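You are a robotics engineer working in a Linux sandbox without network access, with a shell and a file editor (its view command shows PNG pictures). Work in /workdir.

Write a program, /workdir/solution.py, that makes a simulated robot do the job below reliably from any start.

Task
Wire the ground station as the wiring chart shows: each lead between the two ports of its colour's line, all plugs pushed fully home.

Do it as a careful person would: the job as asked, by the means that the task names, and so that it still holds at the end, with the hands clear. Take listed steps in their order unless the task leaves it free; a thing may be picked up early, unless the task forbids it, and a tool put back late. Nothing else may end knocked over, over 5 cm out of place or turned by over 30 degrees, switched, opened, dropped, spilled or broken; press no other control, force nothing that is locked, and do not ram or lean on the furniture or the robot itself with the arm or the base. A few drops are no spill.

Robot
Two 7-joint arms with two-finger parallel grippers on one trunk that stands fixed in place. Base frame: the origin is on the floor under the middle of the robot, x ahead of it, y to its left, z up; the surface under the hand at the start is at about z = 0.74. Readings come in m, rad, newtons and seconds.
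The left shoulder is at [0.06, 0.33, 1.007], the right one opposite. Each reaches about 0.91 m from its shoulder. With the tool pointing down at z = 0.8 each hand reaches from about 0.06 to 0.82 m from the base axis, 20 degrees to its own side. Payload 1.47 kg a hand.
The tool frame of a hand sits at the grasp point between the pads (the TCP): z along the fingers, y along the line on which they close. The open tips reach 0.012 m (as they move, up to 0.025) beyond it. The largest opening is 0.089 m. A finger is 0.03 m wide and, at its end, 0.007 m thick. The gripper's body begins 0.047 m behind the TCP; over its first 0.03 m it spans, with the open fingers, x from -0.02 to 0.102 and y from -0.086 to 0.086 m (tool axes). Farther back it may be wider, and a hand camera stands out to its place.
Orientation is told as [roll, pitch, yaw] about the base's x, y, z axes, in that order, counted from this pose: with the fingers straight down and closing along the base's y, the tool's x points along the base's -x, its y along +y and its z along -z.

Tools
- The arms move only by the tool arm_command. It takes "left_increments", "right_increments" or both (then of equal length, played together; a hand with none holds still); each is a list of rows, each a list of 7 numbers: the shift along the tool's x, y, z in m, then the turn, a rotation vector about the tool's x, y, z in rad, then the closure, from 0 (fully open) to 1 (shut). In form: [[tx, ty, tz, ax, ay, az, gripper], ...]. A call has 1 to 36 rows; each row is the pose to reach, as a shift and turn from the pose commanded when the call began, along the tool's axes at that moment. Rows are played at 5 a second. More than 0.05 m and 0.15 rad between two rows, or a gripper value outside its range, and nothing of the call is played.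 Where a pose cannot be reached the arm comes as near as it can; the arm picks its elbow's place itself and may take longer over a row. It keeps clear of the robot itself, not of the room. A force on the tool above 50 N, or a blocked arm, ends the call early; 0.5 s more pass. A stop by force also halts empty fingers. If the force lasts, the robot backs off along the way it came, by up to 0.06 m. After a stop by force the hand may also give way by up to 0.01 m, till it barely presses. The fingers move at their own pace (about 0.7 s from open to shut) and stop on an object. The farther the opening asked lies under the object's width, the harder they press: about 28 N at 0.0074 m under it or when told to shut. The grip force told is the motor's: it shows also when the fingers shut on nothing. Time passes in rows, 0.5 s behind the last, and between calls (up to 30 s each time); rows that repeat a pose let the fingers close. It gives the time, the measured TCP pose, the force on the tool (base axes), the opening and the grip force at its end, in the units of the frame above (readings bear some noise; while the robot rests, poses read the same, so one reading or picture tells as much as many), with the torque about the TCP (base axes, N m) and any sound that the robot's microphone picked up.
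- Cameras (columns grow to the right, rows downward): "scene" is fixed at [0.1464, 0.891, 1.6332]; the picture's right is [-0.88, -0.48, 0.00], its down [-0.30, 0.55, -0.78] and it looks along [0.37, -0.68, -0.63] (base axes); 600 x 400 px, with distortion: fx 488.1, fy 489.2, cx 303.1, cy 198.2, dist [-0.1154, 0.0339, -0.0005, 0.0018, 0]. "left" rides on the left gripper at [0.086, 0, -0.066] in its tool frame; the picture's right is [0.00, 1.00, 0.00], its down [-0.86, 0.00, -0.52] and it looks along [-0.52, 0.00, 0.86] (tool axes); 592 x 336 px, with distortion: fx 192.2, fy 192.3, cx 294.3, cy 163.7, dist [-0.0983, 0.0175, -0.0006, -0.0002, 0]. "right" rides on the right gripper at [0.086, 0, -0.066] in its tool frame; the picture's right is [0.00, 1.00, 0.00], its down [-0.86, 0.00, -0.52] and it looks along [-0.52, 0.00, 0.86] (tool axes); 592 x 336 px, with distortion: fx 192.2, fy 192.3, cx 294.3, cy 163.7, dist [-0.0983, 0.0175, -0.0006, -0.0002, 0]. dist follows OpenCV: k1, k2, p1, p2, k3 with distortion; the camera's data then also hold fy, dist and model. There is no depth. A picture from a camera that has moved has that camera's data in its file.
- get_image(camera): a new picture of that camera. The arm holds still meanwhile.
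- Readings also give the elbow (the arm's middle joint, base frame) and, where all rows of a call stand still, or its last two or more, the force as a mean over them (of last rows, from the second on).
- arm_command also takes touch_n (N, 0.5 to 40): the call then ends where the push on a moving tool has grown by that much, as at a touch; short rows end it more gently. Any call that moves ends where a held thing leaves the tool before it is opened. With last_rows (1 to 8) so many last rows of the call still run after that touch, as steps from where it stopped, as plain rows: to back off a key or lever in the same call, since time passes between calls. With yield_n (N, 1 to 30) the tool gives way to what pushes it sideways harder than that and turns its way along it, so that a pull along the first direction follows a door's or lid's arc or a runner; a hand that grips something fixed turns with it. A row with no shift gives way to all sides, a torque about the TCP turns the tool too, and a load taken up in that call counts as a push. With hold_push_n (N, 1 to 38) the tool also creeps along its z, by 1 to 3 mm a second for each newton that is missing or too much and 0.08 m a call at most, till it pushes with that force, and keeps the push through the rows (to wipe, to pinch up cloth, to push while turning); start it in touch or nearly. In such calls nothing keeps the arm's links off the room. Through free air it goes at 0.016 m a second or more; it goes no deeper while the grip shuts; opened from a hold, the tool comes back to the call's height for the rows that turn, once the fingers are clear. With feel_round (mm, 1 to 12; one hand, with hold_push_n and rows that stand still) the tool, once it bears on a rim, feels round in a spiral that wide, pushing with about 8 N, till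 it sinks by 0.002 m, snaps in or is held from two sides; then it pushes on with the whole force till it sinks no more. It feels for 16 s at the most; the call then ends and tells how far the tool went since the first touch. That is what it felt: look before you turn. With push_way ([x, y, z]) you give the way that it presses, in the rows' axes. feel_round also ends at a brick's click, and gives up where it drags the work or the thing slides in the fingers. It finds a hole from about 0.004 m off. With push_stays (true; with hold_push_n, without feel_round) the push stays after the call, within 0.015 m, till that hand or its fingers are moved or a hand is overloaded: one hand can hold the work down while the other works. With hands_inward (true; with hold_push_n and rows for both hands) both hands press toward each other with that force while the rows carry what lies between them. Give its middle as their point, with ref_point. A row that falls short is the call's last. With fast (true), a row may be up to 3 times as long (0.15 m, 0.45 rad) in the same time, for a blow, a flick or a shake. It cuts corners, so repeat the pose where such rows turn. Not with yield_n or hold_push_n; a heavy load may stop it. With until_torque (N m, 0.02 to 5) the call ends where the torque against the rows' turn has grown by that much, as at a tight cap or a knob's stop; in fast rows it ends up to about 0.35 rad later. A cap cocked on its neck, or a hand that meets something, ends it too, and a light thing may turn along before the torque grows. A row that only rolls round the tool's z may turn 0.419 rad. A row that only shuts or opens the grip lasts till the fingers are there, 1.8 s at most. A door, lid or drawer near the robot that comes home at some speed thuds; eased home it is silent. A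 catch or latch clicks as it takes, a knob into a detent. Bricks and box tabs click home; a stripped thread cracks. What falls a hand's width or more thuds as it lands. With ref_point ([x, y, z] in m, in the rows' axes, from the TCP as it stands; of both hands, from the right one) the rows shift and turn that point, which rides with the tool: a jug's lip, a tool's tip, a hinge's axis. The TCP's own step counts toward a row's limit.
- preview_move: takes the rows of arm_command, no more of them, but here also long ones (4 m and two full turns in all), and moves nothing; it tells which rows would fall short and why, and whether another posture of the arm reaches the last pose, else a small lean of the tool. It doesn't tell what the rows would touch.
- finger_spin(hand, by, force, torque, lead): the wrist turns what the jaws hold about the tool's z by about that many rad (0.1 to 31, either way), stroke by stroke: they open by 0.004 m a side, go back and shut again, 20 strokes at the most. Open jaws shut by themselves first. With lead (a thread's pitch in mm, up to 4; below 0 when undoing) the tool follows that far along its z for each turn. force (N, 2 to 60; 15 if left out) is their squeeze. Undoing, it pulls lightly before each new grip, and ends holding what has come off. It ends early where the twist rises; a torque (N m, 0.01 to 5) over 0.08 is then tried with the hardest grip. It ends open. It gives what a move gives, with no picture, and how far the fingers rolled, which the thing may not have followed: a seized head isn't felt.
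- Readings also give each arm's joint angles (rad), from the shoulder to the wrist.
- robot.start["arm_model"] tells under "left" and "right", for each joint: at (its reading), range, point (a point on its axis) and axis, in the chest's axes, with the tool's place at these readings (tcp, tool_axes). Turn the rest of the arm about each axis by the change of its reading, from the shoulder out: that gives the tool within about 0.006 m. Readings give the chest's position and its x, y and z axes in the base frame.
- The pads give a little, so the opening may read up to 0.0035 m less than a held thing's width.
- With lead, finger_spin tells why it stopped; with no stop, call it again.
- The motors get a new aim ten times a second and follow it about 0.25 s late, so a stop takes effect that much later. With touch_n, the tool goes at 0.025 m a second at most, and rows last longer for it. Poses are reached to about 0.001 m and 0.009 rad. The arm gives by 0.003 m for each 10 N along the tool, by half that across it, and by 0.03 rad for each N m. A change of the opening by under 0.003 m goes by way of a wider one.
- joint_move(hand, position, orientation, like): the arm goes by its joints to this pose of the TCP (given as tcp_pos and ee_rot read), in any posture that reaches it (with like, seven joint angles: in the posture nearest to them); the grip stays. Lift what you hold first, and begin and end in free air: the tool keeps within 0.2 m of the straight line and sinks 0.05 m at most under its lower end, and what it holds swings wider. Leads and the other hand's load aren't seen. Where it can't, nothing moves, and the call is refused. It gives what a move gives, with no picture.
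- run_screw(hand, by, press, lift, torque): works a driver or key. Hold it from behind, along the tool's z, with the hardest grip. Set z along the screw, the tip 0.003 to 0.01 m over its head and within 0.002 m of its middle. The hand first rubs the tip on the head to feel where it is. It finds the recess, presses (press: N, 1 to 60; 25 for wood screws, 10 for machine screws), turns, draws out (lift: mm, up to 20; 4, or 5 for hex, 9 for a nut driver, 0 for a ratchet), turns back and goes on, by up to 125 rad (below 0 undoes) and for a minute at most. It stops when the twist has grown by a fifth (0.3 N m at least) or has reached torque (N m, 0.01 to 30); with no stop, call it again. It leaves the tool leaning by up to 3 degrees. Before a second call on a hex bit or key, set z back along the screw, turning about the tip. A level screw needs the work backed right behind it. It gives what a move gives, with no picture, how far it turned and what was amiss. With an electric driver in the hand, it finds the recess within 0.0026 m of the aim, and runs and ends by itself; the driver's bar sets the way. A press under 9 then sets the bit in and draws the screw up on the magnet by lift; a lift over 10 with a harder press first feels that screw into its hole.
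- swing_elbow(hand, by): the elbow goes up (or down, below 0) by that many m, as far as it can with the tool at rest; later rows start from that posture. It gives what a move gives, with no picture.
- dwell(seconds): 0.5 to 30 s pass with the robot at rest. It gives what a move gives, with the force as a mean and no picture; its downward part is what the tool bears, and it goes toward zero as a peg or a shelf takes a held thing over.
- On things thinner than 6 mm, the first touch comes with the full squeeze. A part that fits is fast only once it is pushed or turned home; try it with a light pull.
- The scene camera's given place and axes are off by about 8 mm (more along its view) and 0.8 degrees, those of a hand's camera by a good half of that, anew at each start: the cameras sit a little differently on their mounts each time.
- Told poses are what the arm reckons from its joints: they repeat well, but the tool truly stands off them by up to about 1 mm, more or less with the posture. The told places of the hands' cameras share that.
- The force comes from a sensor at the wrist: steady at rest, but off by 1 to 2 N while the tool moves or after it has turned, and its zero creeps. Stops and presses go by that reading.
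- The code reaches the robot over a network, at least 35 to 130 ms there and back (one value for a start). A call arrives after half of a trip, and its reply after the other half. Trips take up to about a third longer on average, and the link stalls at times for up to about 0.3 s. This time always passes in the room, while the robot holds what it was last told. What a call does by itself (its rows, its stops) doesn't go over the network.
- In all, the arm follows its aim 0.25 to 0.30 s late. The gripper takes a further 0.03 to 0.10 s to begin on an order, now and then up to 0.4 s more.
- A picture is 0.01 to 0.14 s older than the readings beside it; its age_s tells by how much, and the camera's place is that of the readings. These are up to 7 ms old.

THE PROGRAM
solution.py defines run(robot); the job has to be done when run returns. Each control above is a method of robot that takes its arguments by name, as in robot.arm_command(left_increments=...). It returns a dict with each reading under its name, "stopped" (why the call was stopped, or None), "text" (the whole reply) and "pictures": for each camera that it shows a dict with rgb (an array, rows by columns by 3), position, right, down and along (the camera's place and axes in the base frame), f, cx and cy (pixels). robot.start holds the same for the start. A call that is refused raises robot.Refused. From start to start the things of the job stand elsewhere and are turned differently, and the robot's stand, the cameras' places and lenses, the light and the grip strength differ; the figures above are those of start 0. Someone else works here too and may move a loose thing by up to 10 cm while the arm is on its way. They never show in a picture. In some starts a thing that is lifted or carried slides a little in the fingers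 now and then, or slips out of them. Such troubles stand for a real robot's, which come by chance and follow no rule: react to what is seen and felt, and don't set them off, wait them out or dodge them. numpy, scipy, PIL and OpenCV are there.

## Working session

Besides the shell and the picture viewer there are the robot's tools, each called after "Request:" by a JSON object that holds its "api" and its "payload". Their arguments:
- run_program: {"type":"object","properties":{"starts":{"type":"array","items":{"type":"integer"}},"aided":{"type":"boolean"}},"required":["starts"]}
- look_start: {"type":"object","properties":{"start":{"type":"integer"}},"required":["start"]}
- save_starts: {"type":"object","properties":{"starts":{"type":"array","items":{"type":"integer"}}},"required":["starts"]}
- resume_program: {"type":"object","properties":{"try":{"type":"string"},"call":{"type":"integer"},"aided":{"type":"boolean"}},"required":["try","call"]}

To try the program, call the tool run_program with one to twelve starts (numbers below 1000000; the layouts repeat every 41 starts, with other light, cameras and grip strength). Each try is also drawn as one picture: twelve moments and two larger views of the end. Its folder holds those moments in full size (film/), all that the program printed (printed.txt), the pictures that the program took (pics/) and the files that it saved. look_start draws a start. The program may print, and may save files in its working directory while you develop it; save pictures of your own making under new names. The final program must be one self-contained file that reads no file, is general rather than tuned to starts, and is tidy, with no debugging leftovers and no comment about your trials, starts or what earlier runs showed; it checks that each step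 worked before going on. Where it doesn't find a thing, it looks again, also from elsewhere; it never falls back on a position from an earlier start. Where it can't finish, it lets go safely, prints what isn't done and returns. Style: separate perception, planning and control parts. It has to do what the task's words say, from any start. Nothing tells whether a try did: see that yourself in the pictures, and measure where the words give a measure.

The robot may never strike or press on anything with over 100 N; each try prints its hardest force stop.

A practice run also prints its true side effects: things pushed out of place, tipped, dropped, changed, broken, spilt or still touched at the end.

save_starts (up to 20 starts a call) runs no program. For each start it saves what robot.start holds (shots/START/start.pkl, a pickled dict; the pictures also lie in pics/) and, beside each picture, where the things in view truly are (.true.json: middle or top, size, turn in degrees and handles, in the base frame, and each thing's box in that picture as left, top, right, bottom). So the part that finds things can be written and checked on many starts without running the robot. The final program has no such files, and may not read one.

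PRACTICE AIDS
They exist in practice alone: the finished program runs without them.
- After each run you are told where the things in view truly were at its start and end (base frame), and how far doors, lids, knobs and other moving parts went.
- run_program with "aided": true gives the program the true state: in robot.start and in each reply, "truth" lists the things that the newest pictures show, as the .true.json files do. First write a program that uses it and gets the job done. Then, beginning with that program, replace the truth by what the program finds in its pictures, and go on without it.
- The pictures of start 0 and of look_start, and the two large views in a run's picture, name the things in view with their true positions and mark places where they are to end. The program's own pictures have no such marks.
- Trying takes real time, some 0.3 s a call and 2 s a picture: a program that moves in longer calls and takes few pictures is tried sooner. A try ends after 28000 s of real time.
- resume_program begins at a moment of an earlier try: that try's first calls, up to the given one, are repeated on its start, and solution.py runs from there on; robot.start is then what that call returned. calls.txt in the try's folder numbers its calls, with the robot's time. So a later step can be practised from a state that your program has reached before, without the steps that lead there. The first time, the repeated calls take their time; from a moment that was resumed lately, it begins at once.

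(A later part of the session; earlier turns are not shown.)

```bash
cd /workdir; cat src/00_head.py src/10_geometry.py src/30_leads.py src/35_cables.py
```

```text
"""Wires the ground station: reads the chart, then plugs each lead into the ports of its colour.

Once the ports are found, all places are told in the station's frame: its origin lies on the table
under the middle of the row of ports, x points into the ports, y to the left and z up.
"""

from collections import Counter
from dataclasses import dataclass, field
from itertools import combinations, permutations, product

import cv2
import numpy as np
from scipy.ndimage import gaussian_filter1d
from scipy.optimize import least_squares
from scipy.signal import find_peaks
from scipy.sparse import coo_matrix
from scipy.sparse.csgraph import connected_components, dijkstra
from scipy.spatial import cKDTree
from scipy.spatial.transform import Rotation

# The equipment, in metres.
TOLD_TABLE = 0.74
MAT_DEPTH, MAT_HALF_WIDTH = 0.33, 0.33
PORT_COUNT, PORT_HEIGHT = 10, 0.034
RING_RADIUS, HOLE_RADIUS = 0.008, 0.0038
DEVICE_HEIGHT = 0.17
CHART_DISTANCE = 0.24
BODY_LENGTH, BODY_WIDTH = 0.030, 0.012
CABLE_LENGTH, CABLE_RADIUS = 0.386, 0.002
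COLOURS = ("red", "yellow", "green", "blue", "black")
HUES = {"red": -0.02, "yellow": 0.98, "green": 2.34, "blue": -2.41}
SATURATIONS = {"red": 0.56, "yellow": 0.57, "green": 0.47, "blue": 0.52}
PIN_LENGTH = {"red": 0.010, "blue": 0.010, "black": 0.010, "yellow": 0.014, "green": 0.014}

# The robot.
HANDS = ("left", "right")
SIDE = {"left": 1.0, "right": -1.0}
OTHER = {"left": "right", "right": "left"}
SHOULDER = np.array([0.06, 0.33, 1.007])
FULL_OPENING, WORK_OPENING = 0.0888, 0.023
FINGER_REACH, FINGER_HALF_WIDTH, FINGER_THICKNESS = 0.0255, 0.015, 0.007
# ============================================================================ geometry

AHEAD, LEFT, UP = np.eye(3)
FINGERS_DOWN = np.diag([-1.0, 1.0, -1.0])


def length(vectors):
    return np.linalg.norm(vectors, axis=-1)


def unit(vectors):
    return vectors / np.maximum(length(vectors), 1e-12)[..., None]


def wrapped(angle):
    return (angle + np.pi) % (2 * np.pi) - np.pi


def heading(yaw):
    return np.array([np.cos(yaw), np.sin(yaw), 0.0])


def bearing(vector):
    return np.arctan2(vector[1], vector[0])


def attitude(angles):
    """The axes, as columns, of something turned by [yaw, tilt, roll]; tilt raises its front."""
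    return Rotation.from_euler("ZYX", np.asarray(angles) * [1, -1, 1]).as_matrix()


def pose(position, yaw=0.0, tilt=0.0, roll=0.0):
    """A pose. A tool's fingers point down and, by tilt, ahead along yaw."""
    return np.array([*position, yaw, tilt, roll], float)


def tool_axes(tool):
    return attitude(tool[..., 3:]) @ FINGERS_DOWN


def shifted(tool, shift):
    return tool + np.r_[shift, 0, 0, 0]


def at_height(tool, height):
    return shifted(tool, (height - tool[2]) * UP)


def held_back(tool, distance):
    """The pose, drawn back if it is nearer to the ports than that."""
    return shifted(tool, min(0, -distance - tool[0]) * AHEAD)


def pose_carrying(offset, point, yaw, tilt):
    """The tool pose that brings the point at offset (tool axes) to point."""
    tool = pose(point, yaw, tilt)
    return shifted(tool, -tool_axes(tool) @ offset)


def distances(points, others):
    """How far each point lies from the nearest of the others."""
    return cKDTree(others).query(points)[0] if len(others) else np.full(np.shape(points)[:-1], np.inf)


def run_along(line):
    return np.r_[0, np.cumsum(length(np.diff(line, axis=0)))]


def resampled(line, count):
    """So many points, evenly spaced along a line through the given ones."""
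    run = run_along(line)
    return np.column_stack([np.interp(np.linspace(0, run[-1], count), run, axis) for axis in np.transpose(line)])


def main_direction(points):
    return np.linalg.svd(points - points.mean(0), full_matrices=False)[2][0]


class Frame:
    """A level frame, given by its origin and yaw in the robot's base frame."""

    def __init__(self, origin=(0, 0, 0), yaw=0.0):
        self.origin, self.yaw, self.axes = np.array(origin, float), yaw, attitude([yaw, 0, 0])

    def to_base(self, points):
        return self.origin + np.asarray(points) @ self.axes.T

    def from_base(self, points):
        return (np.asarray(points) - self.origin) @ self.axes


class View:
    """A hand camera's picture; mount is the camera's offset (shift, turn) from its told place."""

    def __init__(self, picture, tool, frame, mount):
        self.rgb = np.asarray(picture["rgb"], np.float32)
        self.tool = tool
        self.focal = np.array([picture["f"], picture.get("fy", picture["f"])])
        self.centre = np.array([picture["cx"], picture["cy"]])
        self.dist = np.array(picture.get("dist", np.zeros(5)), float)
        axes = np.column_stack([picture["right"], picture["down"], picture["along"]])
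        self.told_axes = frame.axes.T @ Rotation.from_matrix(axes).as_matrix()
        self.told_position = frame.from_base(picture["position"])
        self.remount(mount)

    def remount(self, mount):
        self.position = self.told_position + self.told_axes @ mount[:3]
        self.axes = self.told_axes @ Rotation.from_rotvec(mount[3:]).as_matrix()

    def _distorted(self, flat):
        k1, k2, p1, p2, k3 = self.dist
        x, y = flat[..., 0], flat[..., 1]
        r2 = x * x + y * y
        gain = 1 + r2 * (k1 + r2 * (k2 + r2 * k3))
        return np.stack([x * gain + 2 * p1 * x * y + p2 * (r2 + 2 * x * x),
                         y * gain + p1 * (r2 + 2 * y * y) + 2 * p2 * x * y], -1)

    def project(self, points):
        local = (np.asarray(points) - self.position) @ self.axes
        flat = np.clip(local[..., :2] / np.maximum(local[..., 2:], 1e-6), -3, 3)
        return self._distorted(flat) * self.focal + self.centre

    def rays(self, pixels):
        seen = (np.asarray(pixels, float) - self.centre) / self.focal
        flat = seen.copy()
        for _ in range(20):
            flat += 0.9 * (seen - self._distorted(flat))
        return unit(np.concatenate([flat, np.ones_like(flat[..., :1])], -1) @ self.axes.T)

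    def on_level(self, pixels, height):
        rays = self.rays(pixels)
        return self.position + rays * (height - self.position[2]) / np.minimum(rays[..., 2:], -1e-3)

    def pixel_size(self, points):
        return (points - self.position) @ self.axes[:, 2] / self.focal[0]

    def inside(self, pixels):
        return ((pixels >= 0) & (pixels <= np.array(self.rgb.shape[1::-1]) - 1)).all(-1)


def sample(image, pixels, outside=0.0):
    """The values of an image at an array of pixels, which has at least two axes besides the last."""
    table = pixels.reshape(len(pixels), -1, 2).astype(np.float32)
    values = cv2.remap(image, table, None, cv2.INTER_LINEAR, borderValue=[outside] * 4)
    return values.reshape(pixels.shape[:-1] + image.shape[2:])
# ============================================================================ perception: leads

GRIPPER_OUTLINE = np.array([(x, side * y, z) for side in (1, -1) for x, y, z in (
    (0.017, 0.024, 0.028), (0.017, 0.043, -0.014), (0.022, 0.066, -0.045), (0.022, 0.06, -0.075))])


def on_mat(points, margin=0.0):
    return (points[..., 0] > -MAT_DEPTH - margin) & (np.abs(points[..., 1]) < MAT_HALF_WIDTH + margin)


@dataclass
class Plug:
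    """The pose of a plug body's middle, heading toward the pin; seat is 0 or 1 in the left or right port."""
    pose: np.ndarray
    likeness: float = 0.0
    seat: int = None

    @property
    def tail(self):
        return self.along(-0.02)

    def along(self, distance):
        return self.pose[:3] + np.multiply.outer(distance, attitude(self.pose[3:])[:, 0])


class Sight:
    """What one view shows of the leads. Its maps hold NaN where it cannot tell."""

    def __init__(self, view):
        self.view = view
        rows, columns = view.rgb.shape[:2]
        coarse = np.stack(np.meshgrid(np.arange(1.5, columns, 4), np.arange(1.5, rows, 4)), -1)
        table = cv2.resize(view.on_level(coarse, 0.0), (columns, rows))
        gripper = view.project(view.tool[:3] + GRIPPER_OUTLINE @ tool_axes(view.tool).T)
        usable = ((table[..., 0] < -0.002) & (length(table - view.position) < 0.42)).astype(np.uint8)
        usable = cv2.fillConvexPoly(usable, cv2.convexHull(gripper.astype(np.int32)), 0) > 0
        mat = usable & on_mat(table)
        strengths = self._strengths(np.median(view.rgb[mat], 0) if mat.any() else view.rgb.mean((0, 1)))
        self.strength, self.inwardness = {}, {}
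        for colour, strength in strengths.items():
            covered = np.any([strengths[other] > 0.5 for other in HUES if other != colour], 0) & (strength < 0.5)
            self.strength[colour] = np.where(usable, strength, np.nan)
            self.inwardness[colour] = np.where(usable & ~covered, self._inwardness(strength), np.nan)

    def _strengths(self, white):
        """For each colour, how clearly each pixel shows something narrow of that colour."""
        view = self.view
        span = int(view.focal[0] * 0.03 / view.position[2]) | 1
        kernel = np.ones((span, span), np.uint8)
        shade = cv2.GaussianBlur(view.rgb, (0, 0), 0.6) / white
        hue, saturation = hue_and_saturation(shade + 0.05)
        strengths = {}
        for colour, middle in HUES.items():
            strength = saturation / SATURATIONS[colour] * np.clip((0.62 - np.abs(wrapped(hue - middle))) / 0.3, 0, 1)
            strengths[colour] = strength - cv2.morphologyEx(strength, cv2.MORPH_OPEN, kernel, iterations=2)
        value = shade.mean(2)
        fingers = [[(FINGER_HALF_WIDTH, side * (WORK_OPENING / 2 + 0.006), z) for side in (1, -1)]
                   for z in np.linspace(-0.015, 0.005, 9)]
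        black = np.median(sample(value, view.project(view.tool[:3] + fingers @ tool_axes(view.tool).T)))
        ground = cv2.morphologyEx(cv2.GaussianBlur(value, (0, 0), 1.5), cv2.MORPH_CLOSE, kernel)
        darkness = (ground - value).clip(0) / np.maximum(ground - black, 0.15)
        darkness *= np.sqrt(np.clip((0.25 - saturation) / 0.1, 0, 1))
        around = np.ones((11, 11), np.uint8)
        faintest = 0.8 + 0.3 * cv2.dilate(np.max(list(strengths.values()), 0) * 2, around).clip(0, 1)
        darkest = cv2.dilate(cv2.GaussianBlur(darkness, (0, 0), 0.8), around)
        strengths["black"] = 1.1 * (darkness / np.maximum(darkest, faintest)) ** 2
        return strengths

    @staticmethod
    def _inwardness(strength):
        """How many pixels deep each pixel lies inside an outline; below zero outside."""
        inside = (cv2.resize(strength, None, fx=2, fy=2) > 0.5).astype(np.uint8)
        inward, outward = (cv2.distanceTransform(mask, cv2.DIST_L2, 5).clip(0.5, 60) for mask in (inside, 1 - inside))
        return cv2.resize(inward - outward, None, fx=0.5, fy=0.5, interpolation=cv2.INTER_AREA) / 2

    def strength_at(self, colour, points):
        return sample(self.strength[colour], self.view.project(points), np.nan)

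    def inwardness_at(self, colour, points):
        return sample(self.inwardness[colour], self.view.project(points), np.nan) * self.view.pixel_size(points)


def known_mean(values, axis=None):
    return np.nansum(values, axis) / np.maximum(np.isfinite(values).sum(axis), 1)


def pieces(beads):
    """For each bead, the number of the unbroken piece that it belongs to."""
    tree = cKDTree(beads[:, :2])
    return connected_components(tree.sparse_distance_matrix(tree, 0.014), directed=False)[1]


def find_beads(sights, colour):
    """Balls [x, y, z, radius] that fill what is seen of a colour; the other views give each its height."""
    heights = np.arange(-0.03, 0.047, 0.002)
    lying = np.abs(heights - 0.004) < 0.003
    found = [np.empty((0, 5))]
    for sight in sights:
        inwardness = np.nan_to_num(sight.inwardness[colour])
        ridge = (inwardness > 0.1) & (inwardness > cv2.dilate(inwardness, np.ones((3, 3), np.uint8)) - 0.4)
        if not ridge.any():
            continue
        points = sight.view.on_level(np.argwhere(ridge)[:, None, ::-1], heights[:, None])
        radii = inwardness[ridge][:, None] * sight.view.pixel_size(points)
        support = np.zeros_like(radii)
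        for other in sights:
            if other is not sight:
                agreement = (other.inwardness_at(colour, points) + 0.0007) / (radii + 0.0007)
                nearness = np.minimum(sight.view.pixel_size(points) / other.view.pixel_size(points), 1) ** 2
                support += np.nan_to_num(np.clip(agreement, -1.2, 1.1)) * nearness
        allowed = support > np.where(lying, -0.1, 0.5)
        score = np.where(allowed, support - 15 * np.abs(heights - radii), -np.inf)
        best = np.dstack([points, radii, score])[np.arange(len(score)), score.argmax(1)]
        found.append(best[allowed.any(1)])
    beads = np.concatenate(found)
    beads = beads[on_mat(beads, 0.11) & (beads[:, 3] < 0.011)]
    beads = beads[np.argsort(-beads[:, 4])]
    beads = beads[np.unique(np.round(beads[:, :3] / [0.0015, 0.0015, 0.02]), axis=0, return_index=True)[1], :4]
    piece = pieces(beads)
    return beads[np.bincount(piece, on_mat(beads))[piece] >= 4]


def body_edges():
    """Points on the edges of a plug's body, each with its edge's direction and its two faces' normals."""
    half = np.array([BODY_LENGTH, BODY_WIDTH, BODY_WIDTH]) / 2
    edges = []
    for axis, one, two in product(range(3), (1, -1), (1, -1)):
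        direction, first, second = np.roll(np.eye(3), -axis, 0) * [[1], [one], [two]]
        for share in np.linspace(-0.8, 0.8, 6) if axis == 0 else (-0.65, 0, 0.65):
            edges.append([(first + second + share * direction) * half, direction, first, second])
    return np.transpose(edges, (1, 0, 2))


def outline_strengths(sight, colour, poses, reach):
    """The colour's strength so many pixels inside and outside the outlines of bodies at these poses."""
    points, directions, first, second = body_edges()[:, None] @ np.swapaxes(attitude(poses[:, 3:]), 1, 2)
    points = points + poses[:, None, :3]
    rays = points - sight.view.position
    on_outline = (first * rays).sum(-1) * (second * rays).sum(-1) < 0
    outward = unit(np.cross(directions, rays))
    outward *= (np.sign((outward * (first + second)).sum(-1)) * sight.view.pixel_size(points))[..., None]
    return [np.where(on_outline, sight.strength_at(colour, points + step * outward), np.nan)
            for step in (0.3 - reach, 0.3 + reach)]


def fit_body(sights, colour, guess):
    """The pose of a plug's body whose outline has the most contrast in the views, by a narrowing search."""
    random = np.random.default_rng(0)
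    middle, spread = guess, np.diag([0.003, 0.003, 0.002, 0.25, 0.08, 0.08]) ** 2
    for reach in np.linspace(2.4, 1.3, 12):
        poses = random.multivariate_normal(middle, spread, 160)
        sunk = BODY_WIDTH / 2 + np.abs(np.sin(poses[:, 4:])) @ [BODY_LENGTH / 2, BODY_WIDTH / 2] - poses[:, 2]
        score = -20 * np.maximum(sunk - 0.0005, 0) - 0.1 * np.abs(poses[:, 4:]).sum(1)
        for sight in sights:
            inside, outside = outline_strengths(sight, colour, poses, reach)
            score += np.nansum(inside - outside, 1) / (24 * len(sights))
        best = poses[np.argsort(-score)[:24]]
        middle, spread = best.mean(0), 0.25 * spread + 0.75 * (best - middle).T @ (best - middle) / len(best)
    return middle


def fit_plug(sights, colour, guess):
    """The plug near a guessed pose; its back is the end that the cable leaves."""
    sights = [sight for sight in sights if np.isfinite(sight.strength_at(colour, guess[None, None, :3]))]
    sights = sorted(sights, key=lambda sight: length(sight.view.position - guess[:3]))[:3]
    if not sights:
        return Plug(guess)
    plug = Plug(fit_body(sights, colour, guess))
    ends = plug.along(np.outer([1, -1], np.linspace(0.021, 0.031, 6)))
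    front, back = known_mean([sight.strength_at(colour, ends) for sight in sights], (0, 2))
    if front > back:
        plug.pose[3:] = wrapped(plug.pose[3:] * [1, -1, -1] + [np.pi, 0, 0])
    outlines = np.array([outline_strengths(sight, colour, plug.pose[None], 2.2) for sight in sights])
    plug.likeness = known_mean(np.minimum(outlines[:, 0], 1) - outlines[:, 1]) - 0.4 * max(0.4 - abs(front - back), 0)
    return plug


def find_plugs(sights, colour, beads):
    """The loose plugs among the thick beads, the most convincing first."""
    thick = beads[(beads[:, 3] > 0.0042) & (beads[:, 2] > -0.003), :3]
    plugs = []
    for _ in range(5):
        crowds = [thick[near] for near in cKDTree(thick).query_ball_point(thick, 0.014) if len(near) >= 4]
        if not crowds:
            break
        crowd = max(crowds, key=lambda crowd: len(crowd) * (1 if on_mat(crowd[0], 0.02) else 0.1))
        guess = pose(crowd.mean(0), bearing(main_direction(crowd[:, :2])))
        plug = fit_plug(sights, colour, guess)
        plug.likeness -= 0.15 * (not on_mat(plug.pose, 0.02))
        print("   candidate", colour, len(crowd), plug.pose, round(plug.likeness, 2))  #DEV
        plugs.append(plug)
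        thick = thick[distances(thick, np.r_[crowd, plug.along(np.linspace(-0.025, 0.015, 9))]) > 0.005]
    kept = []
    for plug in sorted(plugs, key=lambda plug: -plug.likeness):
        if plug.likeness > 0.28 and all(length(plug.pose[:3] - other.pose[:3]) > 0.01 for other in kept):
            kept.append(plug)
    return kept
# ============================================================================ perception: whole leads

LINE_POINTS = 121


@dataclass
class Lead:
    """A lead as it lies. Its line starts at its first plug; beneath names the leads that lie on it."""
    colour: str
    ports: np.ndarray
    plugs: list
    line: np.ndarray
    beneath: set = field(default_factory=set)

    @property
    def seats(self):
        return [plug.seat for plug in self.plugs if plug.seat is not None]

    @property
    def loose(self):
        return [plug for plug in self.plugs if plug.seat is None]

    def balls(self):
        """Balls [x, y, z, radius] that fill the lead."""
        bodies = [np.c_[plug.along(np.linspace(-0.012, 0.018, 7)), np.full(7, BODY_WIDTH / 2)] for plug in self.plugs]
        return np.concatenate([np.c_[self.line, np.full(len(self.line), CABLE_RADIUS)], *bodies])


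class CableMap:
    """The table from above, as cells that are cheap to pass where one lead's beads lie."""
    CELL, CORNER, SHAPE = 0.002, -0.45, (226, 451)

    def __init__(self, beads, other_beads):
        self.beads = beads[:, :3]
        hidden = self._distance(other_beads) < 0.005
        self.cost = np.minimum(1 + (self._distance(beads) / 0.0012) ** 2, np.where(hidden, 12, 40))
        self.cost[::self.SHAPE[1]] = 1e6

    def _cells(self, points):
        indices = np.round((np.asarray(points)[..., :2] - self.CORNER) / self.CELL).astype(int)
        return np.ravel_multi_index(indices.T, self.SHAPE, "clip")

    def _distance(self, points):
        empty = np.ones(self.SHAPE, np.uint8)
        empty.flat[self._cells(points)] = 0
        return cv2.distanceTransform(empty, cv2.DIST_L2, 5).ravel() * self.CELL

    def _spread(self, cost, sources):
        width = self.SHAPE[1]
        cells = np.arange(len(cost) - width - 1)
        neighbours = cells + np.array([[1], [width], [width - 1], [width + 1]])
        weights = (cost[cells] + cost[neighbours]) / 2 * np.sqrt([[1], [1], [2], [2]])
        graph = coo_matrix((weights.ravel(), (np.tile(cells, 4), neighbours.ravel())), shape=(len(cost),) * 2)
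        return dijkstra(graph, False, self._cells(sources), return_predecessors=True, min_only=True)[:2]

    def _farthest(self, sources):
        """The bead that lies farthest along the cable from all sources."""
        piece = pieces(self.beads)
        costs, before = self._spread(self.cost, sources or self.beads[piece == np.bincount(piece).argmax()][:1])
        cells = self._cells(self.beads)
        worth = -0.2 * costs[cells]
        while (cells >= 0).any():
            worth += cells >= 0
            cells = np.where(cells >= 0, before[cells], -1)
        return self.beads[worth.argmax()]

    def _route(self, cost, start, goal):
        before, cells = self._spread(cost, [goal])[1], [self._cells(start)]
        while before[cells[-1]] >= 0:
            cells.append(before[cells[-1]])
        return np.transpose(np.unravel_index(cells, self.SHAPE)) * self.CELL + self.CORNER

    def trace(self, ends):
        """The cable's middle line, of which up to two ends are known."""
        while len(ends) < 2:
            ends = ends + [self._farthest(ends)]
        way = self._route(self.cost, *ends)
        if run_along(way)[-1] < 0.85 * CABLE_LENGTH:
            loop = self._farthest(ends)
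            way = self._route(self.cost, ends[0], loop)
            way = np.r_[way, self._route(np.maximum(self.cost, 8 * (self._distance(way) < 0.004)), loop, ends[1])]
        way = resampled(way, LINE_POINTS)
        heights = np.median(self.beads[cKDTree(self.beads[:, :2]).query(way, 9)[1], 2], 1)
        return np.c_[gaussian_filter1d(way, 1.2, axis=0, mode="nearest"), gaussian_filter1d(heights, 2, mode="nearest")]

    def doubt(self, line):
        """How far a line falls short of being a whole cable that was really seen."""
        unseen = np.mean(self.cost[self._cells(line)] > 20)
        return 3 * unseen + min(5 * max(abs(run_along(line)[-1] - CABLE_LENGTH) - 0.015, 0), 0.4)


def seated_plug(sights, colour, ports, seat):
    """A plug that was put in a port, the more convincing the more its tail shows."""
    plug = Plug(pose(ports[seat] - BODY_LENGTH / 2 * AHEAD), seat=seat)
    tail = plug.along(np.linspace(-0.027, -0.017, 4))[:, None] + np.outer([-0.002, 0, 0.002], LEFT)
    strengths = np.array([sight.strength_at(colour, tail) for sight in sights]).max(2).clip(0, 1)
    plug.likeness = 0.3 + (known_mean(strengths) if np.isfinite(strengths).any() else 0.5)
    return plug


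def assemble_lead(colour, ports, candidates, cable):
    """The lead between the two candidate plugs that are the most convincing together with their cable."""
    best, best_score = None, -np.inf
    for plugs in (list(plugs) for count in (2, 1, 0) for plugs in combinations(candidates, count)):
        score = sum(plug.likeness for plug in plugs)
        if score > best_score:
            line = cable.trace([plug.tail for plug in plugs])
            score -= cable.doubt(line)
            if score > best_score:
                best, best_score = Lead(colour, ports, plugs, line), score
    return best


def unbrokenness(sight, lead, index):
    """How little the look of a cable changes at a point of its line; NaN where the view cannot tell."""
    stretch = lead.line[np.clip(index + np.arange(-8, 9), 0, LINE_POINTS - 1)]
    aside = np.cross(unit(stretch[10] - stretch[6]), UP)
    points = resampled(stretch, 49)[:, None] + np.outer(np.linspace(-0.0025, 0.0025, 9), aside)
    strengths = sight.strength_at(lead.colour, points)
    if np.isnan(strengths).any():
        return np.nan
    shades = sample(sight.view.rgb, sight.view.project(points))
    usual = np.median(shades[np.arange(len(shades)), strengths.argmax(1)], 0)
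    return -length(shades[17:32] - usual).min(1).max()


def mark_crossings(sights, leads):
    """Notes which lead lies on which: at a crossing the upper cable is higher and looks unbroken."""
    for one, other in combinations(leads, 2):
        gaps, nearest = cKDTree(other.line[:, :2]).query(one.line[:, :2])
        for index in find_peaks(-gaps, height=-0.003, distance=8)[0]:
            look = known_mean([unbrokenness(sight, one, index) - unbrokenness(sight, other, nearest[index])
                               for sight in sights])
            rise = one.line[index, 2] - other.line[nearest[index], 2]
            lower, upper = (other, one) if look / 30 + rise / 0.002 > 0 else (one, other)
            lower.beneath.add(upper.colour)
    for lower, upper in permutations(leads, 2):
        for plug in lower.loose:
            gaps = distances(upper.line[:, :2], plug.along(np.linspace(-0.015, 0.012, 10))[:, :2])
            if gaps.min() < 0.003:
                over = upper.line[gaps.argmin(), 2] > plug.pose[2]
                (lower if over else upper).beneath.add((upper if over else lower).colour)


def find_leads(sights, wiring, seats):
    """The leads that can be seen; seats tells for each colour the ports that were plugged."""
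    beads = {colour: find_beads(sights, colour) for colour in COLOURS}
    coloured = np.concatenate([beads[colour] for colour in HUES])
    beads["black"] = beads["black"][distances(beads["black"][:, :2], coloured[:, :2]) > 0.003]
    leads = []
    for colour, ports in wiring.items():
        if len(beads[colour]) >= 20:
            seated = [seated_plug(sights, colour, ports, seat) for seat in sorted(seats[colour])]
            loose = [plug for plug in find_plugs(sights, colour, beads[colour])
                     if all(length(plug.pose[:3] - other.tail) > 0.02 for other in seated)]
            cable = CableMap(beads[colour], np.concatenate([beads[other] for other in COLOURS if other != colour]))
            leads.append(assemble_lead(colour, ports, seated + loose, cable))
    mark_crossings(sights, leads)
    return leads
```

```bash
cd /workdir; cat src/40_grasps.py src/45_order.py src/50_arms.py
```

```text
# ============================================================================ planning: grasps and paths

TILT = 0.42
HOLD = pose_carrying([FINGER_HALF_WIDTH, 0, FINGER_REACH], [-0.0164, 0, -0.005], 0, TILT)[:3]
HAND_CORNERS = np.array([(x, side * y, z) for side in (1, -1) for x, y, z in (
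    (-0.015, 0.019, 0.0255), (0.015, 0.019, 0.0255), (-0.02, 0.075, -0.047), (0.02, 0.075, -0.047),
    (-0.058, 0.035, -0.065), (0.102, 0.04, -0.047))])
WRIST_LENGTH, ARM_REACH = 0.247, 0.708
HANGING_LENGTH = 0.25


@dataclass
class CableGrasp:
    """A grasp across a cable: offset is how far from its middle, inward points into the lead's loop."""
    point: np.ndarray
    inward: float
    offset: float
    hoist: np.ndarray

    @property
    def cost(self):
        return 15 * max(self.offset - 0.015, 0)

    def tool(self, side):
        return pose(self.point + (FINGER_REACH - CABLE_RADIUS) * UP, wrapped(self.inward + side * np.pi / 2))


def within_reach(frame, hand, tool, leeway=0.0):
    """A quick estimate, for planning, of whether a hand can take a pose."""
    tip, wrist = frame.to_base([tool[:3], tool[:3] - WRIST_LENGTH * tool_axes(tool)[:, 2]]) * [1, SIDE[hand], 1]
    return max(length(wrist - SHOULDER) - ARM_REACH, 0.19 - tip[0], 0.18 - length((tip - SHOULDER)[:2])) < leeway


def clear_of_devices(tool):
    return (tool[0] + HAND_CORNERS @ tool_axes(tool)[0]).max() < -0.003


def clearance(tool, balls):
    """How far the fingers, the slot between them and the camera stay from the balls."""
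    x, y, z = ((balls[:, :3] - tool[:3]) @ tool_axes(tool)).T
    fingers = np.max([np.abs(x) - FINGER_HALF_WIDTH, z - FINGER_REACH - 0.002,
                      np.abs(y) - WORK_OPENING / 2 - FINGER_THICKNESS - 0.25 * (FINGER_REACH - z)], 0)
    camera = np.max([np.abs(x - 0.06) - 0.045, np.abs(y) - 0.035, z + 0.047], 0)
    return np.min(np.minimum(fingers, camera) - balls[:, 3], initial=np.inf)


def plug_grasp(plug_pose):
    """The tool pose that holds a plug at this pose."""
    yaw, pitch = plug_pose[3:5]
    return pose(plug_pose[:3] + attitude([yaw, pitch, 0]) @ HOLD, yaw, TILT + pitch)


def resting(plug):
    """A loose plug's pose, without the error in height and pitch where it plainly lies flat."""
    x, y, z, yaw, pitch, _ = plug.pose
    if z < BODY_WIDTH / 2 + 0.0015 and abs(pitch) < 0.07:
        return pose([x, y, BODY_WIDTH / 2], yaw)
    return pose([x, y, max(z, (BODY_WIDTH + BODY_LENGTH * abs(pitch)) / 2)], yaw, pitch)


def hindrances(plug, lead, leads):
    """What keeps the fingers from a plug: the colours of leads, and "devices"."""
    tool = plug_grasp(resting(plug))
    found = set() if clear_of_devices(tool) else {"devices"}
    for other in leads:
        balls = other.balls()
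        if other is lead:
            balls = balls[distances(balls[:, :2], plug.along(np.linspace(-0.04, 0.02, 13))[:, :2]) > 0.007]
        if clearance(tool, balls) < 0.0005:
            found.add(other.colour)
    return found


def cable_grasps(lead, leads):
    """The grasps with room for the fingers along a lead's cable, the nearest to its middle first."""
    line = lead.line
    turn = np.sign(np.cross(line - line[0], np.roll(line, -1, 0) - line[0])[:, 2].sum())
    others = [other.balls() for other in leads if other is not lead]
    grasps = []
    for index in range(8, LINE_POINTS - 8, 2):
        share = index / (LINE_POINTS - 1)
        point = line[index - 5:index + 6].mean(0)
        point[2] = min(point[2], CABLE_RADIUS)
        grasp = CableGrasp(point, bearing(line[index + 5] - line[index - 5]) + turn * np.pi / 2,
                           abs(share - 0.5) * CABLE_LENGTH, line[-1] + np.clip(3 * share - 1, 0, 1) * (line[0] - line[-1]))
        balls = np.concatenate(others + [np.delete(lead.balls(), np.s_[max(index - 12, 0):min(index + 13, LINE_POINTS)], 0)])
        balls[:, 2] = np.maximum(balls[:, 2], point[2])
        if clearance(grasp.tool(1), balls) > 0.002 and clear_of_devices(grasp.tool(np.sign(-np.sin(grasp.inward)))):
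            grasps.append(grasp)
    return sorted(grasps, key=lambda grasp: grasp.offset)


def hoist_path(grasp, side):
    """The way on which the hand peels a lead off the table until it hangs clear, without dragging its plugs."""
    forward, height = (grasp.hoist - grasp.point) * [1, 1, 0], HANGING_LENGTH + grasp.offset
    return [shifted(grasp.tool(side), along * forward + up * height * UP)
            for along, up in ((0.18, 0.4), (0.59, 0.8), (1, 1), (0.9, 1.16))]


def laying_path(grasp, side, spot):
    """The way on which the hand lays a hanging lead down, plugs first, to end at the spot."""
    yaw = grasp.tool(side)[3]
    end = pose(spot[:3] + (FINGER_REACH + 0.004) * UP, yaw + wrapped(spot[3] + side * np.pi / 2 - yaw))
    scale = 1 + grasp.offset / HANGING_LENGTH
    forward = heading(spot[3]) * min(0.17 * scale, (-0.09 - spot[0]) / np.cos(spot[3]))
    return [shifted(end, along * forward + up * scale * UP)
            for along, up in ((0.9, 0.285), (1, 0.245), (1, 0.205), (0.76, 0.165), (0.35, 0.085), (0.04, 0.012), (0, 0))]


def free_place(lead, port, leads, allowed):
    """A pose for a plug on the mat, with room around it and handy for its port; None if there is none."""
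    balls = np.concatenate([other.balls() for other in leads if other is not lead] + [np.empty((0, 4))])
    partner = lead.ports.sum(0) - port
    places = [pose([x, y, BODY_WIDTH / 2]) for x in np.arange(-0.22, -0.07, 0.015)
              for y in port[1] + np.arange(-0.15, 0.15, 0.01)]
    places = [place for place in places if on_mat(place, -0.02) and allowed(place)
              and length(place[:3] - partner) < 0.8 * CABLE_LENGTH and (place[1] - partner[1]) / (port - partner)[1] > 0.5]
    return max(places, default=None, key=lambda place: min(distances(place[:2], balls[:, :2]), 0.04)
               - 0.1 * length(place[:3] - port + 0.1 * AHEAD))
# ============================================================================ planning: order of work

PLUG_POINTS = [0, 1, 2, 3, -4, -3, -2, -1]
BEND_POINTS = [19, 20, 21]
SPOTS = [pose([x, y, 0], yaw) for x in (-0.34, -0.315, -0.285) for y in np.arange(-0.28, 0.281, 0.02)
         for yaw in (0, 0.4, -0.4) if abs(y + 0.2 * np.sin(yaw)) < 0.281]
ANOTHER_SHIFT, NEVER = 1.7, 100.0


@dataclass
class Step:
    """Either shifts a lead to the spot with this number or puts a plug in the port at seat."""
    lead: Lead
    spot: int = None
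    plug: Plug = None
    seat: int = None


def ramp(value, none, full):
    return np.clip((value - none) / (full - none), 0, 1)


def outline(left, right, cable):
    """Points along a lead, from the pin of its left plug to that of its right one."""
    spine = np.linspace(0.02, -0.013, 4)
    return np.r_[left.along(spine), resampled(cable, 33), right.along(spine[::-1])]


def loop_outline(left, right):
    """The outline that a lead takes between two plugs which head the same way."""
    share = np.linspace(0, 1, 40)[:, None]
    cables = [left.tail + (right.tail - left.tail) * share ** 2 * (3 - 2 * share)
              - 4 * depth * share * (1 - share) * heading(left.pose[3]) for depth in np.arange(0.03, 0.2, 0.005)]
    return outline(left, right, min(cables, key=lambda cable: abs(run_along(cable)[-1] - CABLE_LENGTH)))


def left_to_right(lead):
    """A lead's plugs and line in the order that leaves its loop untwisted; the line's ends stand for unseen plugs."""
    line = lead.line
    plugs = lead.plugs + [Plug(pose(line[end], bearing(line[end] - line[inner]))) for end, inner in ((0, 5), (-1, -6))
                          ][len(lead.plugs):]
    area = np.cross(line - line[0], np.roll(line, -1, 0) - line[0])[:, 2].sum()
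    in_order = plugs[0].seat == 0 if lead.seats else area > 0
    return (plugs, line) if in_order else (plugs[::-1], line[::-1])


class Gaps:
    """Looks up how far points lie from each of many outlines, seen from above."""
    CELL, CORNER, SHAPE = 0.005, -0.5, (101, 201)

    def __init__(self, outlines):
        self.fields = []
        for points in outlines:
            empty = cv2.polylines(np.ones(self.SHAPE, np.uint8), [self._cells(points)[:, ::-1]], False, 0)
            self.fields.append(cv2.distanceTransform(empty, cv2.DIST_L2, 5).ravel() * self.CELL)

    def _cells(self, points):
        return np.round((points[..., :2] - self.CORNER) / self.CELL).astype(np.int32)

    def __call__(self, groups):
        """For each group of points and each outline, the least gap."""
        cells = np.ravel_multi_index(np.moveaxis(self._cells(groups), -1, 0), self.SHAPE, "clip")
        return np.transpose([field[cells].min(1) for field in self.fields])


class Agenda:
    """Chooses the next step, so that no lead has to be pulled out from under another one.

    It rehearses every order of wiring, with the shifts that the order needs. A berth is a number for a
    way that a lead can lie: first the spots, then the leads as they lie now, then their plugged loops.
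    Costs are counted in shifts; toil holds what earlier attempts at (colour, "shift" or "plug") add.
    """

    def __init__(self, leads, frame, toil):
        self.leads, self.frame, self.toil = {lead.colour: lead for lead in leads}, frame, toil
        self.now = {colour: len(SPOTS) + number for number, colour in enumerate(self.leads)}
        self.wired = {colour: berth + len(leads) for colour, berth in self.now.items()}
        laid = [Plug(pose([0.195, side * 0.04, BODY_WIDTH / 2])) for side in (1, -1)]
        self.plugs = [[Plug(pose(Frame(spot[:3], spot[3]).to_base(plug.pose[:3]), spot[3])) for plug in laid]
                      for spot in SPOTS] + [left_to_right(lead)[0] for lead in leads]
        laid = loop_outline(*laid)
        lying = [outline(*plugs, line) for plugs, line in map(left_to_right, leads)]
        loops = [now if len(lead.seats) == 2 else loop_outline(*(Plug(pose(port - 0.015 * AHEAD)) for port in lead.ports))
                 for lead, now in zip(leads, lying)]
        outlines = np.array([Frame(spot[:3], spot[3]).to_base(laid) for spot in SPOTS] + lying)
        gaps = Gaps([*outlines, *loops])
        self.aside = outlines[:, PLUG_POINTS, 1].mean(1)
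        self.touch = ramp(gaps(outlines), 0.03, 0.005)
        self.crowding = ramp(gaps(outlines[:, PLUG_POINTS]), 0.045, 0.015)
        self.bend_crowding = ramp(gaps(outlines[:, BEND_POINTS]), 0.03, 0.015)
        self.sweep = {lead.colour: ramp(gaps(np.hstack([outlines + share * (loop - outlines)
                                                        for share in (0.25, 0.5, 0.75)])), 0.02, 0.005)
                      for lead, loop in zip(leads, loops)}
        self.pickable = np.array([[[abs(plug.pose[3]) < 1.3 and within_reach(frame, hand, plug_grasp(plug.pose))
                                    for hand in HANDS] for plug in plugs] for plugs in self.plugs])
        self.wiring = {lead.colour: self._wiring_costs(lead) for lead in leads}
        self.hindrances = {lead.colour: set().union(*(hindrances(plug, lead, leads) for plug in lead.loose))
                           for lead in leads}
        self.handling = np.array([self._spot_costs(spot) for spot in SPOTS] + [self._lift_costs(lead) for lead in leads])
        self.barred = {colour: np.zeros(len(SPOTS)) for colour in self.leads}

    def _spot_costs(self, spot):
        """For each hand, what it costs to lay a lead at a spot or to lift it from there."""
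        path = laying_path(CableGrasp(spot[:3], spot[3], 0, spot[:3]), 1, spot)
        return [0.2 * abs(spot[3]) + 4 * abs(spot[0] + 0.315)
                + NEVER * (not all(within_reach(self.frame, hand, tool) for tool in (path[1], path[-1]))) for hand in HANDS]

    def _lift_costs(self, lead):
        """For each hand, what it costs to lift a lead from where it lies."""
        grasps = [] if lead.seats else cable_grasps(lead, self.leads.values())
        return [next((grasp.cost for grasp in grasps if all(within_reach(self.frame, hand, tool) for tool in
                                                            (grasp.tool(1), hoist_path(grasp, 1)[2]))), NEVER)
                for hand in HANDS]

    def _wiring_costs(self, lead):
        """For each berth, what it costs to wire the lead from there, beginning at the left or the right port."""
        poses = np.array([[plug.pose for plug in plugs] for plugs in self.plugs])
        at_ports = [[within_reach(self.frame, hand, plug_grasp(pose(port))) for hand in HANDS] for port in lead.ports]
        unreachable = ~(self.pickable & at_ports).any(2).all(1)
        twisted = poses[:, 0, 1] < poses[:, 1, 1]
        waiting = poses[:, ::-1, :3] - (lead.ports - 0.04 * AHEAD)
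        drag = ((length(waiting) - 0.16).clip(0) / 0.1) ** 2
        crossing = 3 * ramp(waiting[..., 1] * [1, -1], -0.04, 0.0)
        inner_first = 0.15 * (np.abs(lead.ports[:, 1]) > np.abs(lead.ports[::-1, 1]))
        return drag + crossing + inner_first + (5 * unreachable + 3 * twisted + 0.2 * (poses[..., 3] ** 2).sum(1))[:, None]

    def _shift(self, colour, order, berths, steps, waiting=()):
        """Rehearses shifting a lead, after those that lie on it, to the spot that suits the order; gives the cost."""
        cost = sum(self._shift(other, order, berths, steps, (*waiting, colour))
                   if other not in waiting and colour not in self._on_top(other, berths) else 0.3
                   for other in self._on_top(colour, berths))
        before = order[:order.index(colour)]
        finished = [self.wired[other] for other in self.leads if other not in order[len(before):]]
        start = berths.pop(colour)
        staying = self.wiring[colour].min(1) + 1.5 * self.crowding[:, finished + list(berths.values())].sum(1)
        moving_on = (ANOTHER_SHIFT + 2 * np.abs(self.aside - self.leads[colour].ports[:, 1].mean())
                     + self.bend_crowding[:, list(berths.values())].sum(1))
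        in_the_way = self.touch[:, [self.wired[other] for other in before]]
        outlook = np.minimum(staying + 4 * in_the_way.sum(1), moving_on) + 6 * in_the_way[:, :1].sum(1)
        effort = (1 + self.toil[colour, "shift"] + (self.handling + self.handling[start]).min(1)
                  + 0.15 * self.touch[:, finished].sum(1))
        for other, berth in berths.items():
            effort = effort + self.touch[:, berth] + 0.5 * (self.crowding[:, berth] + self.crowding[berth, :len(effort)])
            outlook = outlook + 1.5 * self.touch[:, berth] * (other in before)
        berths[colour] = int(((effort + outlook)[:len(SPOTS)] + self.barred[colour]).argmin())
        steps.append(Step(self.leads[colour], spot=berths[colour]))
        return cost + effort[berths[colour]] + self.barred[colour][berths[colour]]

    def _on_top(self, colour, berths):
        """The unwired leads that lie on this one; berths lists the leads in the order in which they were laid."""
        later = list(berths)[list(berths).index(colour) + 1:]
        return [other for other, berth in berths.items() if (
            other in later and self.touch[berths[colour], berth] > 0.8 if berth < len(SPOTS)
            else berths[colour] == self.now[colour] and other in self.leads[colour].beneath)]

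    def _trouble(self, colour, berths):
        """What it costs to wire a lead from its berth, as the others lie."""
        berth = berths[colour]
        others = [berths[other] for other in berths if other != colour]
        cost = 6 * self.touch[others, self.wired[colour]].sum() + 1.2 * self.sweep[colour][berth, others].sum()
        if self.leads[colour].seats:
            return cost + self.toil[colour, "plug"]
        cost += self.wiring[colour][berth].min() + 3 * len(self._on_top(colour, berths))
        finished = set(self.leads) - set(berths)
        if berth < len(SPOTS):
            return cost + 1.5 * self.crowding[berth, others + [self.wired[other] for other in finished]].sum()
        gone = {other for other in berths if berths[other] != self.now[other]}
        return cost + self.toil[colour, "plug"] + 8 * bool(self.hindrances[colour] - gone)

    def _rehearse(self, order):
        """The cost and the steps of wiring the leads in this order."""
        berths, steps, cost = {colour: self.now[colour] for colour in order}, [], 0
        while order:
            colour = order[0]
            options = [(self._trouble(colour, berths), 0, berths, [])]
            for other in order if len(steps) < 20 else ():
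                if options[0][0] > 1 and (other == colour or self._in_the_way(other, colour, berths)):
                    after, shifts = dict(berths), []
                    effort = self._shift(other, order, after, shifts)
                    options.append((effort + self._trouble(colour, after), effort, after, shifts))
            trouble, effort, berths, shifts = min(options, key=lambda option: option[0])
            cost, steps = cost + (effort if shifts else trouble), steps + shifts
            if not shifts:
                lead, berth = self.leads[colour], berths.pop(colour)
                seat = 1 - lead.seats[0] if lead.seats else int(self.wiring[colour][berth].argmin())
                steps.append(Step(lead, plug=self.plugs[berth][seat], seat=seat))
                order = order[1:]
                cost += 3 * sum(bool(self.leads[other].seats) for other in order)
        return cost, steps

    def _in_the_way(self, other, colour, berths):
        return (self.touch[berths[other], self.wired[colour]] + self.sweep[colour][berths[colour], berths[other]]
                + self.crowding[berths[colour], berths[other]] > 0 or other in self._on_top(colour, berths))

    def next_step(self):
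        unfinished = [colour for colour, lead in self.leads.items() if len(lead.seats) < 2]
        cost, steps = min(map(self._rehearse, permutations(unfinished)), key=lambda rehearsal: rehearsal[0])
        print("AGENDA", round(cost, 2), *[f"{s.lead.colour}:" + (f"seat{s.seat}" if s.spot is None else "(%.3f,%.2f,%.1f)" % tuple(SPOTS[s.spot][[0, 1, 3]])) for s in steps])  #DEV
        return steps[0]

    def bar(self, step):
        """Keeps a lead off a spot that turned out to be beyond reach, and off its neighbours."""
        self.barred[step.lead.colour] += 3 * (length(np.array(SPOTS) - SPOTS[step.spot]) < 0.022)
# ============================================================================ control: arms

POSTURES = {"main": ([0.40, 0.22, 1.0], [1.3, -0.6, -0.8, 2.3, -0.4, 1.3, -2.4]),
            "turned": ([0.40, 0.35, 1.0], [-1.3, -0.4, 1.2, 2.3, 0.4, 1.3, 2.9]),
            "parked": ([0.33, 0.52, 1.05], [1.3, -0.6, -0.8, 2.3, -0.4, 1.3, -2.4])}
TRAVEL_HEIGHT = 0.25


class Setback(Exception):
    """A step did not work."""


class Arms:
    """Moves the hands along paths of poses and keeps track of the poses commanded."""

    def __init__(self, robot):
        self.robot, self.readings, self.heard = robot, robot.start, ""
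        self.closure = {hand: 0.0 for hand in HANDS}
        self.aim = {hand: np.zeros(6) for hand in HANDS}
        self.posture = dict.fromkeys(HANDS)
        self.calibrate(Frame(), {hand: np.zeros(6) for hand in HANDS})

    def calibrate(self, frame, mounts):
        self.frame, self.mounts = frame, mounts
        self.aim = {hand: self.measured(hand) for hand in HANDS}

    def measured(self, hand):
        roll, pitch, yaw = self.readings[hand + "_ee_rot"]
        yaw = self.aim[hand][3] + wrapped(yaw - self.frame.yaw - self.aim[hand][3])
        return pose(self.frame.from_base(self.readings[hand + "_tcp_pos"]), yaw, -pitch, roll)

    def width(self, hand):
        return self.readings[hand + "_width"]

    def force(self, hand):
        return np.array(self.readings.get(hand + "_mean force", self.readings[hand + "_force"]))

    def look(self, hand):
        picture = self.robot.get_image(camera=hand)["pictures"][hand]
        return View(picture, self.measured(hand), self.frame, self.mounts[hand])

    def _steps(self, hand, path, stride, swing=0.12):
        steps, last = [], self.aim[hand]
        for goal in path:
            count = max(length(goal[:3] - last[:3]) / stride, length(goal[3:] - last[3:]) / swing, 1)
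            steps += list(np.linspace(last, goal, int(np.ceil(count)) + 1)[1:])
            last = goal
        return steps

    def _rows(self, steps):
        rows = {}
        for hand, poses in steps.items():
            poses, axes = np.array(poses), tool_axes(self.aim[hand])
            rows[hand + "_increments"] = np.column_stack([
                (poses[:, :3] - self.aim[hand][:3]) @ axes, Rotation.from_matrix(axes.T @ tool_axes(poses)).as_rotvec(),
                np.full(len(poses), self.closure[hand])]).tolist()
        return rows

    def can_reach(self, hand, path):
        try:
            reply = self.robot.preview_move(**self._rows({hand: self._steps(hand, path, 1.0, 0.8)}))
        except self.robot.Refused:
            return False
        return "fall short" not in reply["text"]

    def play(self, paths, stride=0.045, rest=0, **options):
        """Plays the hands' paths together; returns why they did not get to the end, or None."""
        steps = {hand: self._steps(hand, path, stride) for hand, path in paths.items()}
        count = max(map(len, steps.values())) + rest
        steps = {hand: poses + poses[-1:] * (count - len(poses)) for hand, poses in steps.items()}
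        self.heard = ""
        self.posture.update(dict.fromkeys(paths))
        for first in range(0, count, 24):
            part = {hand: poses[first:first + 24] for hand, poses in steps.items()}
            self.readings = self.robot.arm_command(**self._rows(part), **options)
            self.heard += str(self.readings.get("heard", ""))
            behind = [hand for hand, poses in part.items() if not self._followed(hand, poses)]
            if self.readings["stopped"] or behind:
                return self.readings["stopped"] or f"the {behind[0]} hand fell short"
        return None

    def _followed(self, hand, poses):
        """Works out the pose commanded after a call that was to play poses; tells whether the hand is there."""
        start, self.aim[hand] = self.aim[hand], poses[-1]
        reached = self.measured(hand)
        if self.readings["stopped"]:
            line = np.concatenate([np.linspace(a, b, 50) for a, b in zip([start] + poses, poses)])
            self.aim[hand] = line[length((line - reached) * [1, 1, 1, 0.05, 0.05, 0.05]).argmin()]
        error = reached - self.aim[hand]
        there = length(error[:3]) < 0.004 + 0.0008 * length(self.force(hand)) and length(error[3:]) < 0.04
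        if not there or "now the measured one" in self.readings["text"]:
            self.aim[hand] = reached
        return there

    def move(self, hand, path, **options):
        stopped = self.play({hand: path}, **options)
        if stopped:
            raise Setback(stopped)

    def feel(self, hand, goal, newtons, stride):
        """Goes toward goal until the hand meets that force; tells whether it did."""
        return bool(self.play({hand: [goal]}, stride=stride, touch_n=newtons))

    def set_opening(self, hand, opening):
        """Takes effect with the hand's next move."""
        self.closure[hand] = float(np.clip(1 - opening / FULL_OPENING, 0, 1))

    def grip(self, hand, opening):
        self.set_opening(hand, opening)
        self.play({hand: [self.aim[hand]]}, rest=1)

    def settle(self, hand, path, stride):
        """Follows a path through free air; later moves make up for what the hand is off at its end."""
        self.move(hand, path, stride=stride, rest=2)
        self.aim[hand] = self.measured(hand)

    def rise(self, hands):
        low = [hand for hand in hands if self.aim[hand][2] < TRAVEL_HEIGHT - 0.01]
        if low:
            self.play({hand: [at_height(self.aim[hand], max(self.aim[hand][2], 0.1)),
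                              at_height(held_back(self.aim[hand], 0.11), TRAVEL_HEIGHT)] for hand in low})

    def take_posture(self, hand, posture):
        """Brings an empty hand's arm into one of the postures; tells whether it could."""
        if self.posture[hand] != posture:
            self.rise([hand])
            (x, y, z), joints = POSTURES[posture]
            try:
                self.readings = self.robot.joint_move(hand=hand, position=[x, SIDE[hand] * y, z],
                                                      orientation=[0, 0, 0], like=joints)
            except self.robot.Refused as refusal:
                print(f"The {hand} arm cannot take its {posture} posture: {refusal}")
                return False
            self.aim[hand] = np.zeros(6)
            self.aim[hand] = self.measured(hand)
            self.posture[hand] = None if self.readings["stopped"] else posture
        return self.posture[hand] == posture

    def come_home(self):
        for hand in sorted(HANDS, key=lambda hand: SIDE[hand] * self.aim[hand][1]):
            self.take_posture(hand, "main")

    def choose(self, options):
        """Makes ready for the first option (hand, path, ...) that is within reach, and returns it; or None."""
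        self.rise(HANDS)
        for posture, hand in product(("main", "turned"), dict.fromkeys(option[0] for option in options)):
            if self.take_posture(OTHER[hand], "parked") and self.take_posture(hand, posture):
                for option in options:
                    if option[0] == hand and self.can_reach(hand, option[1]):
                        return option
        return None
```

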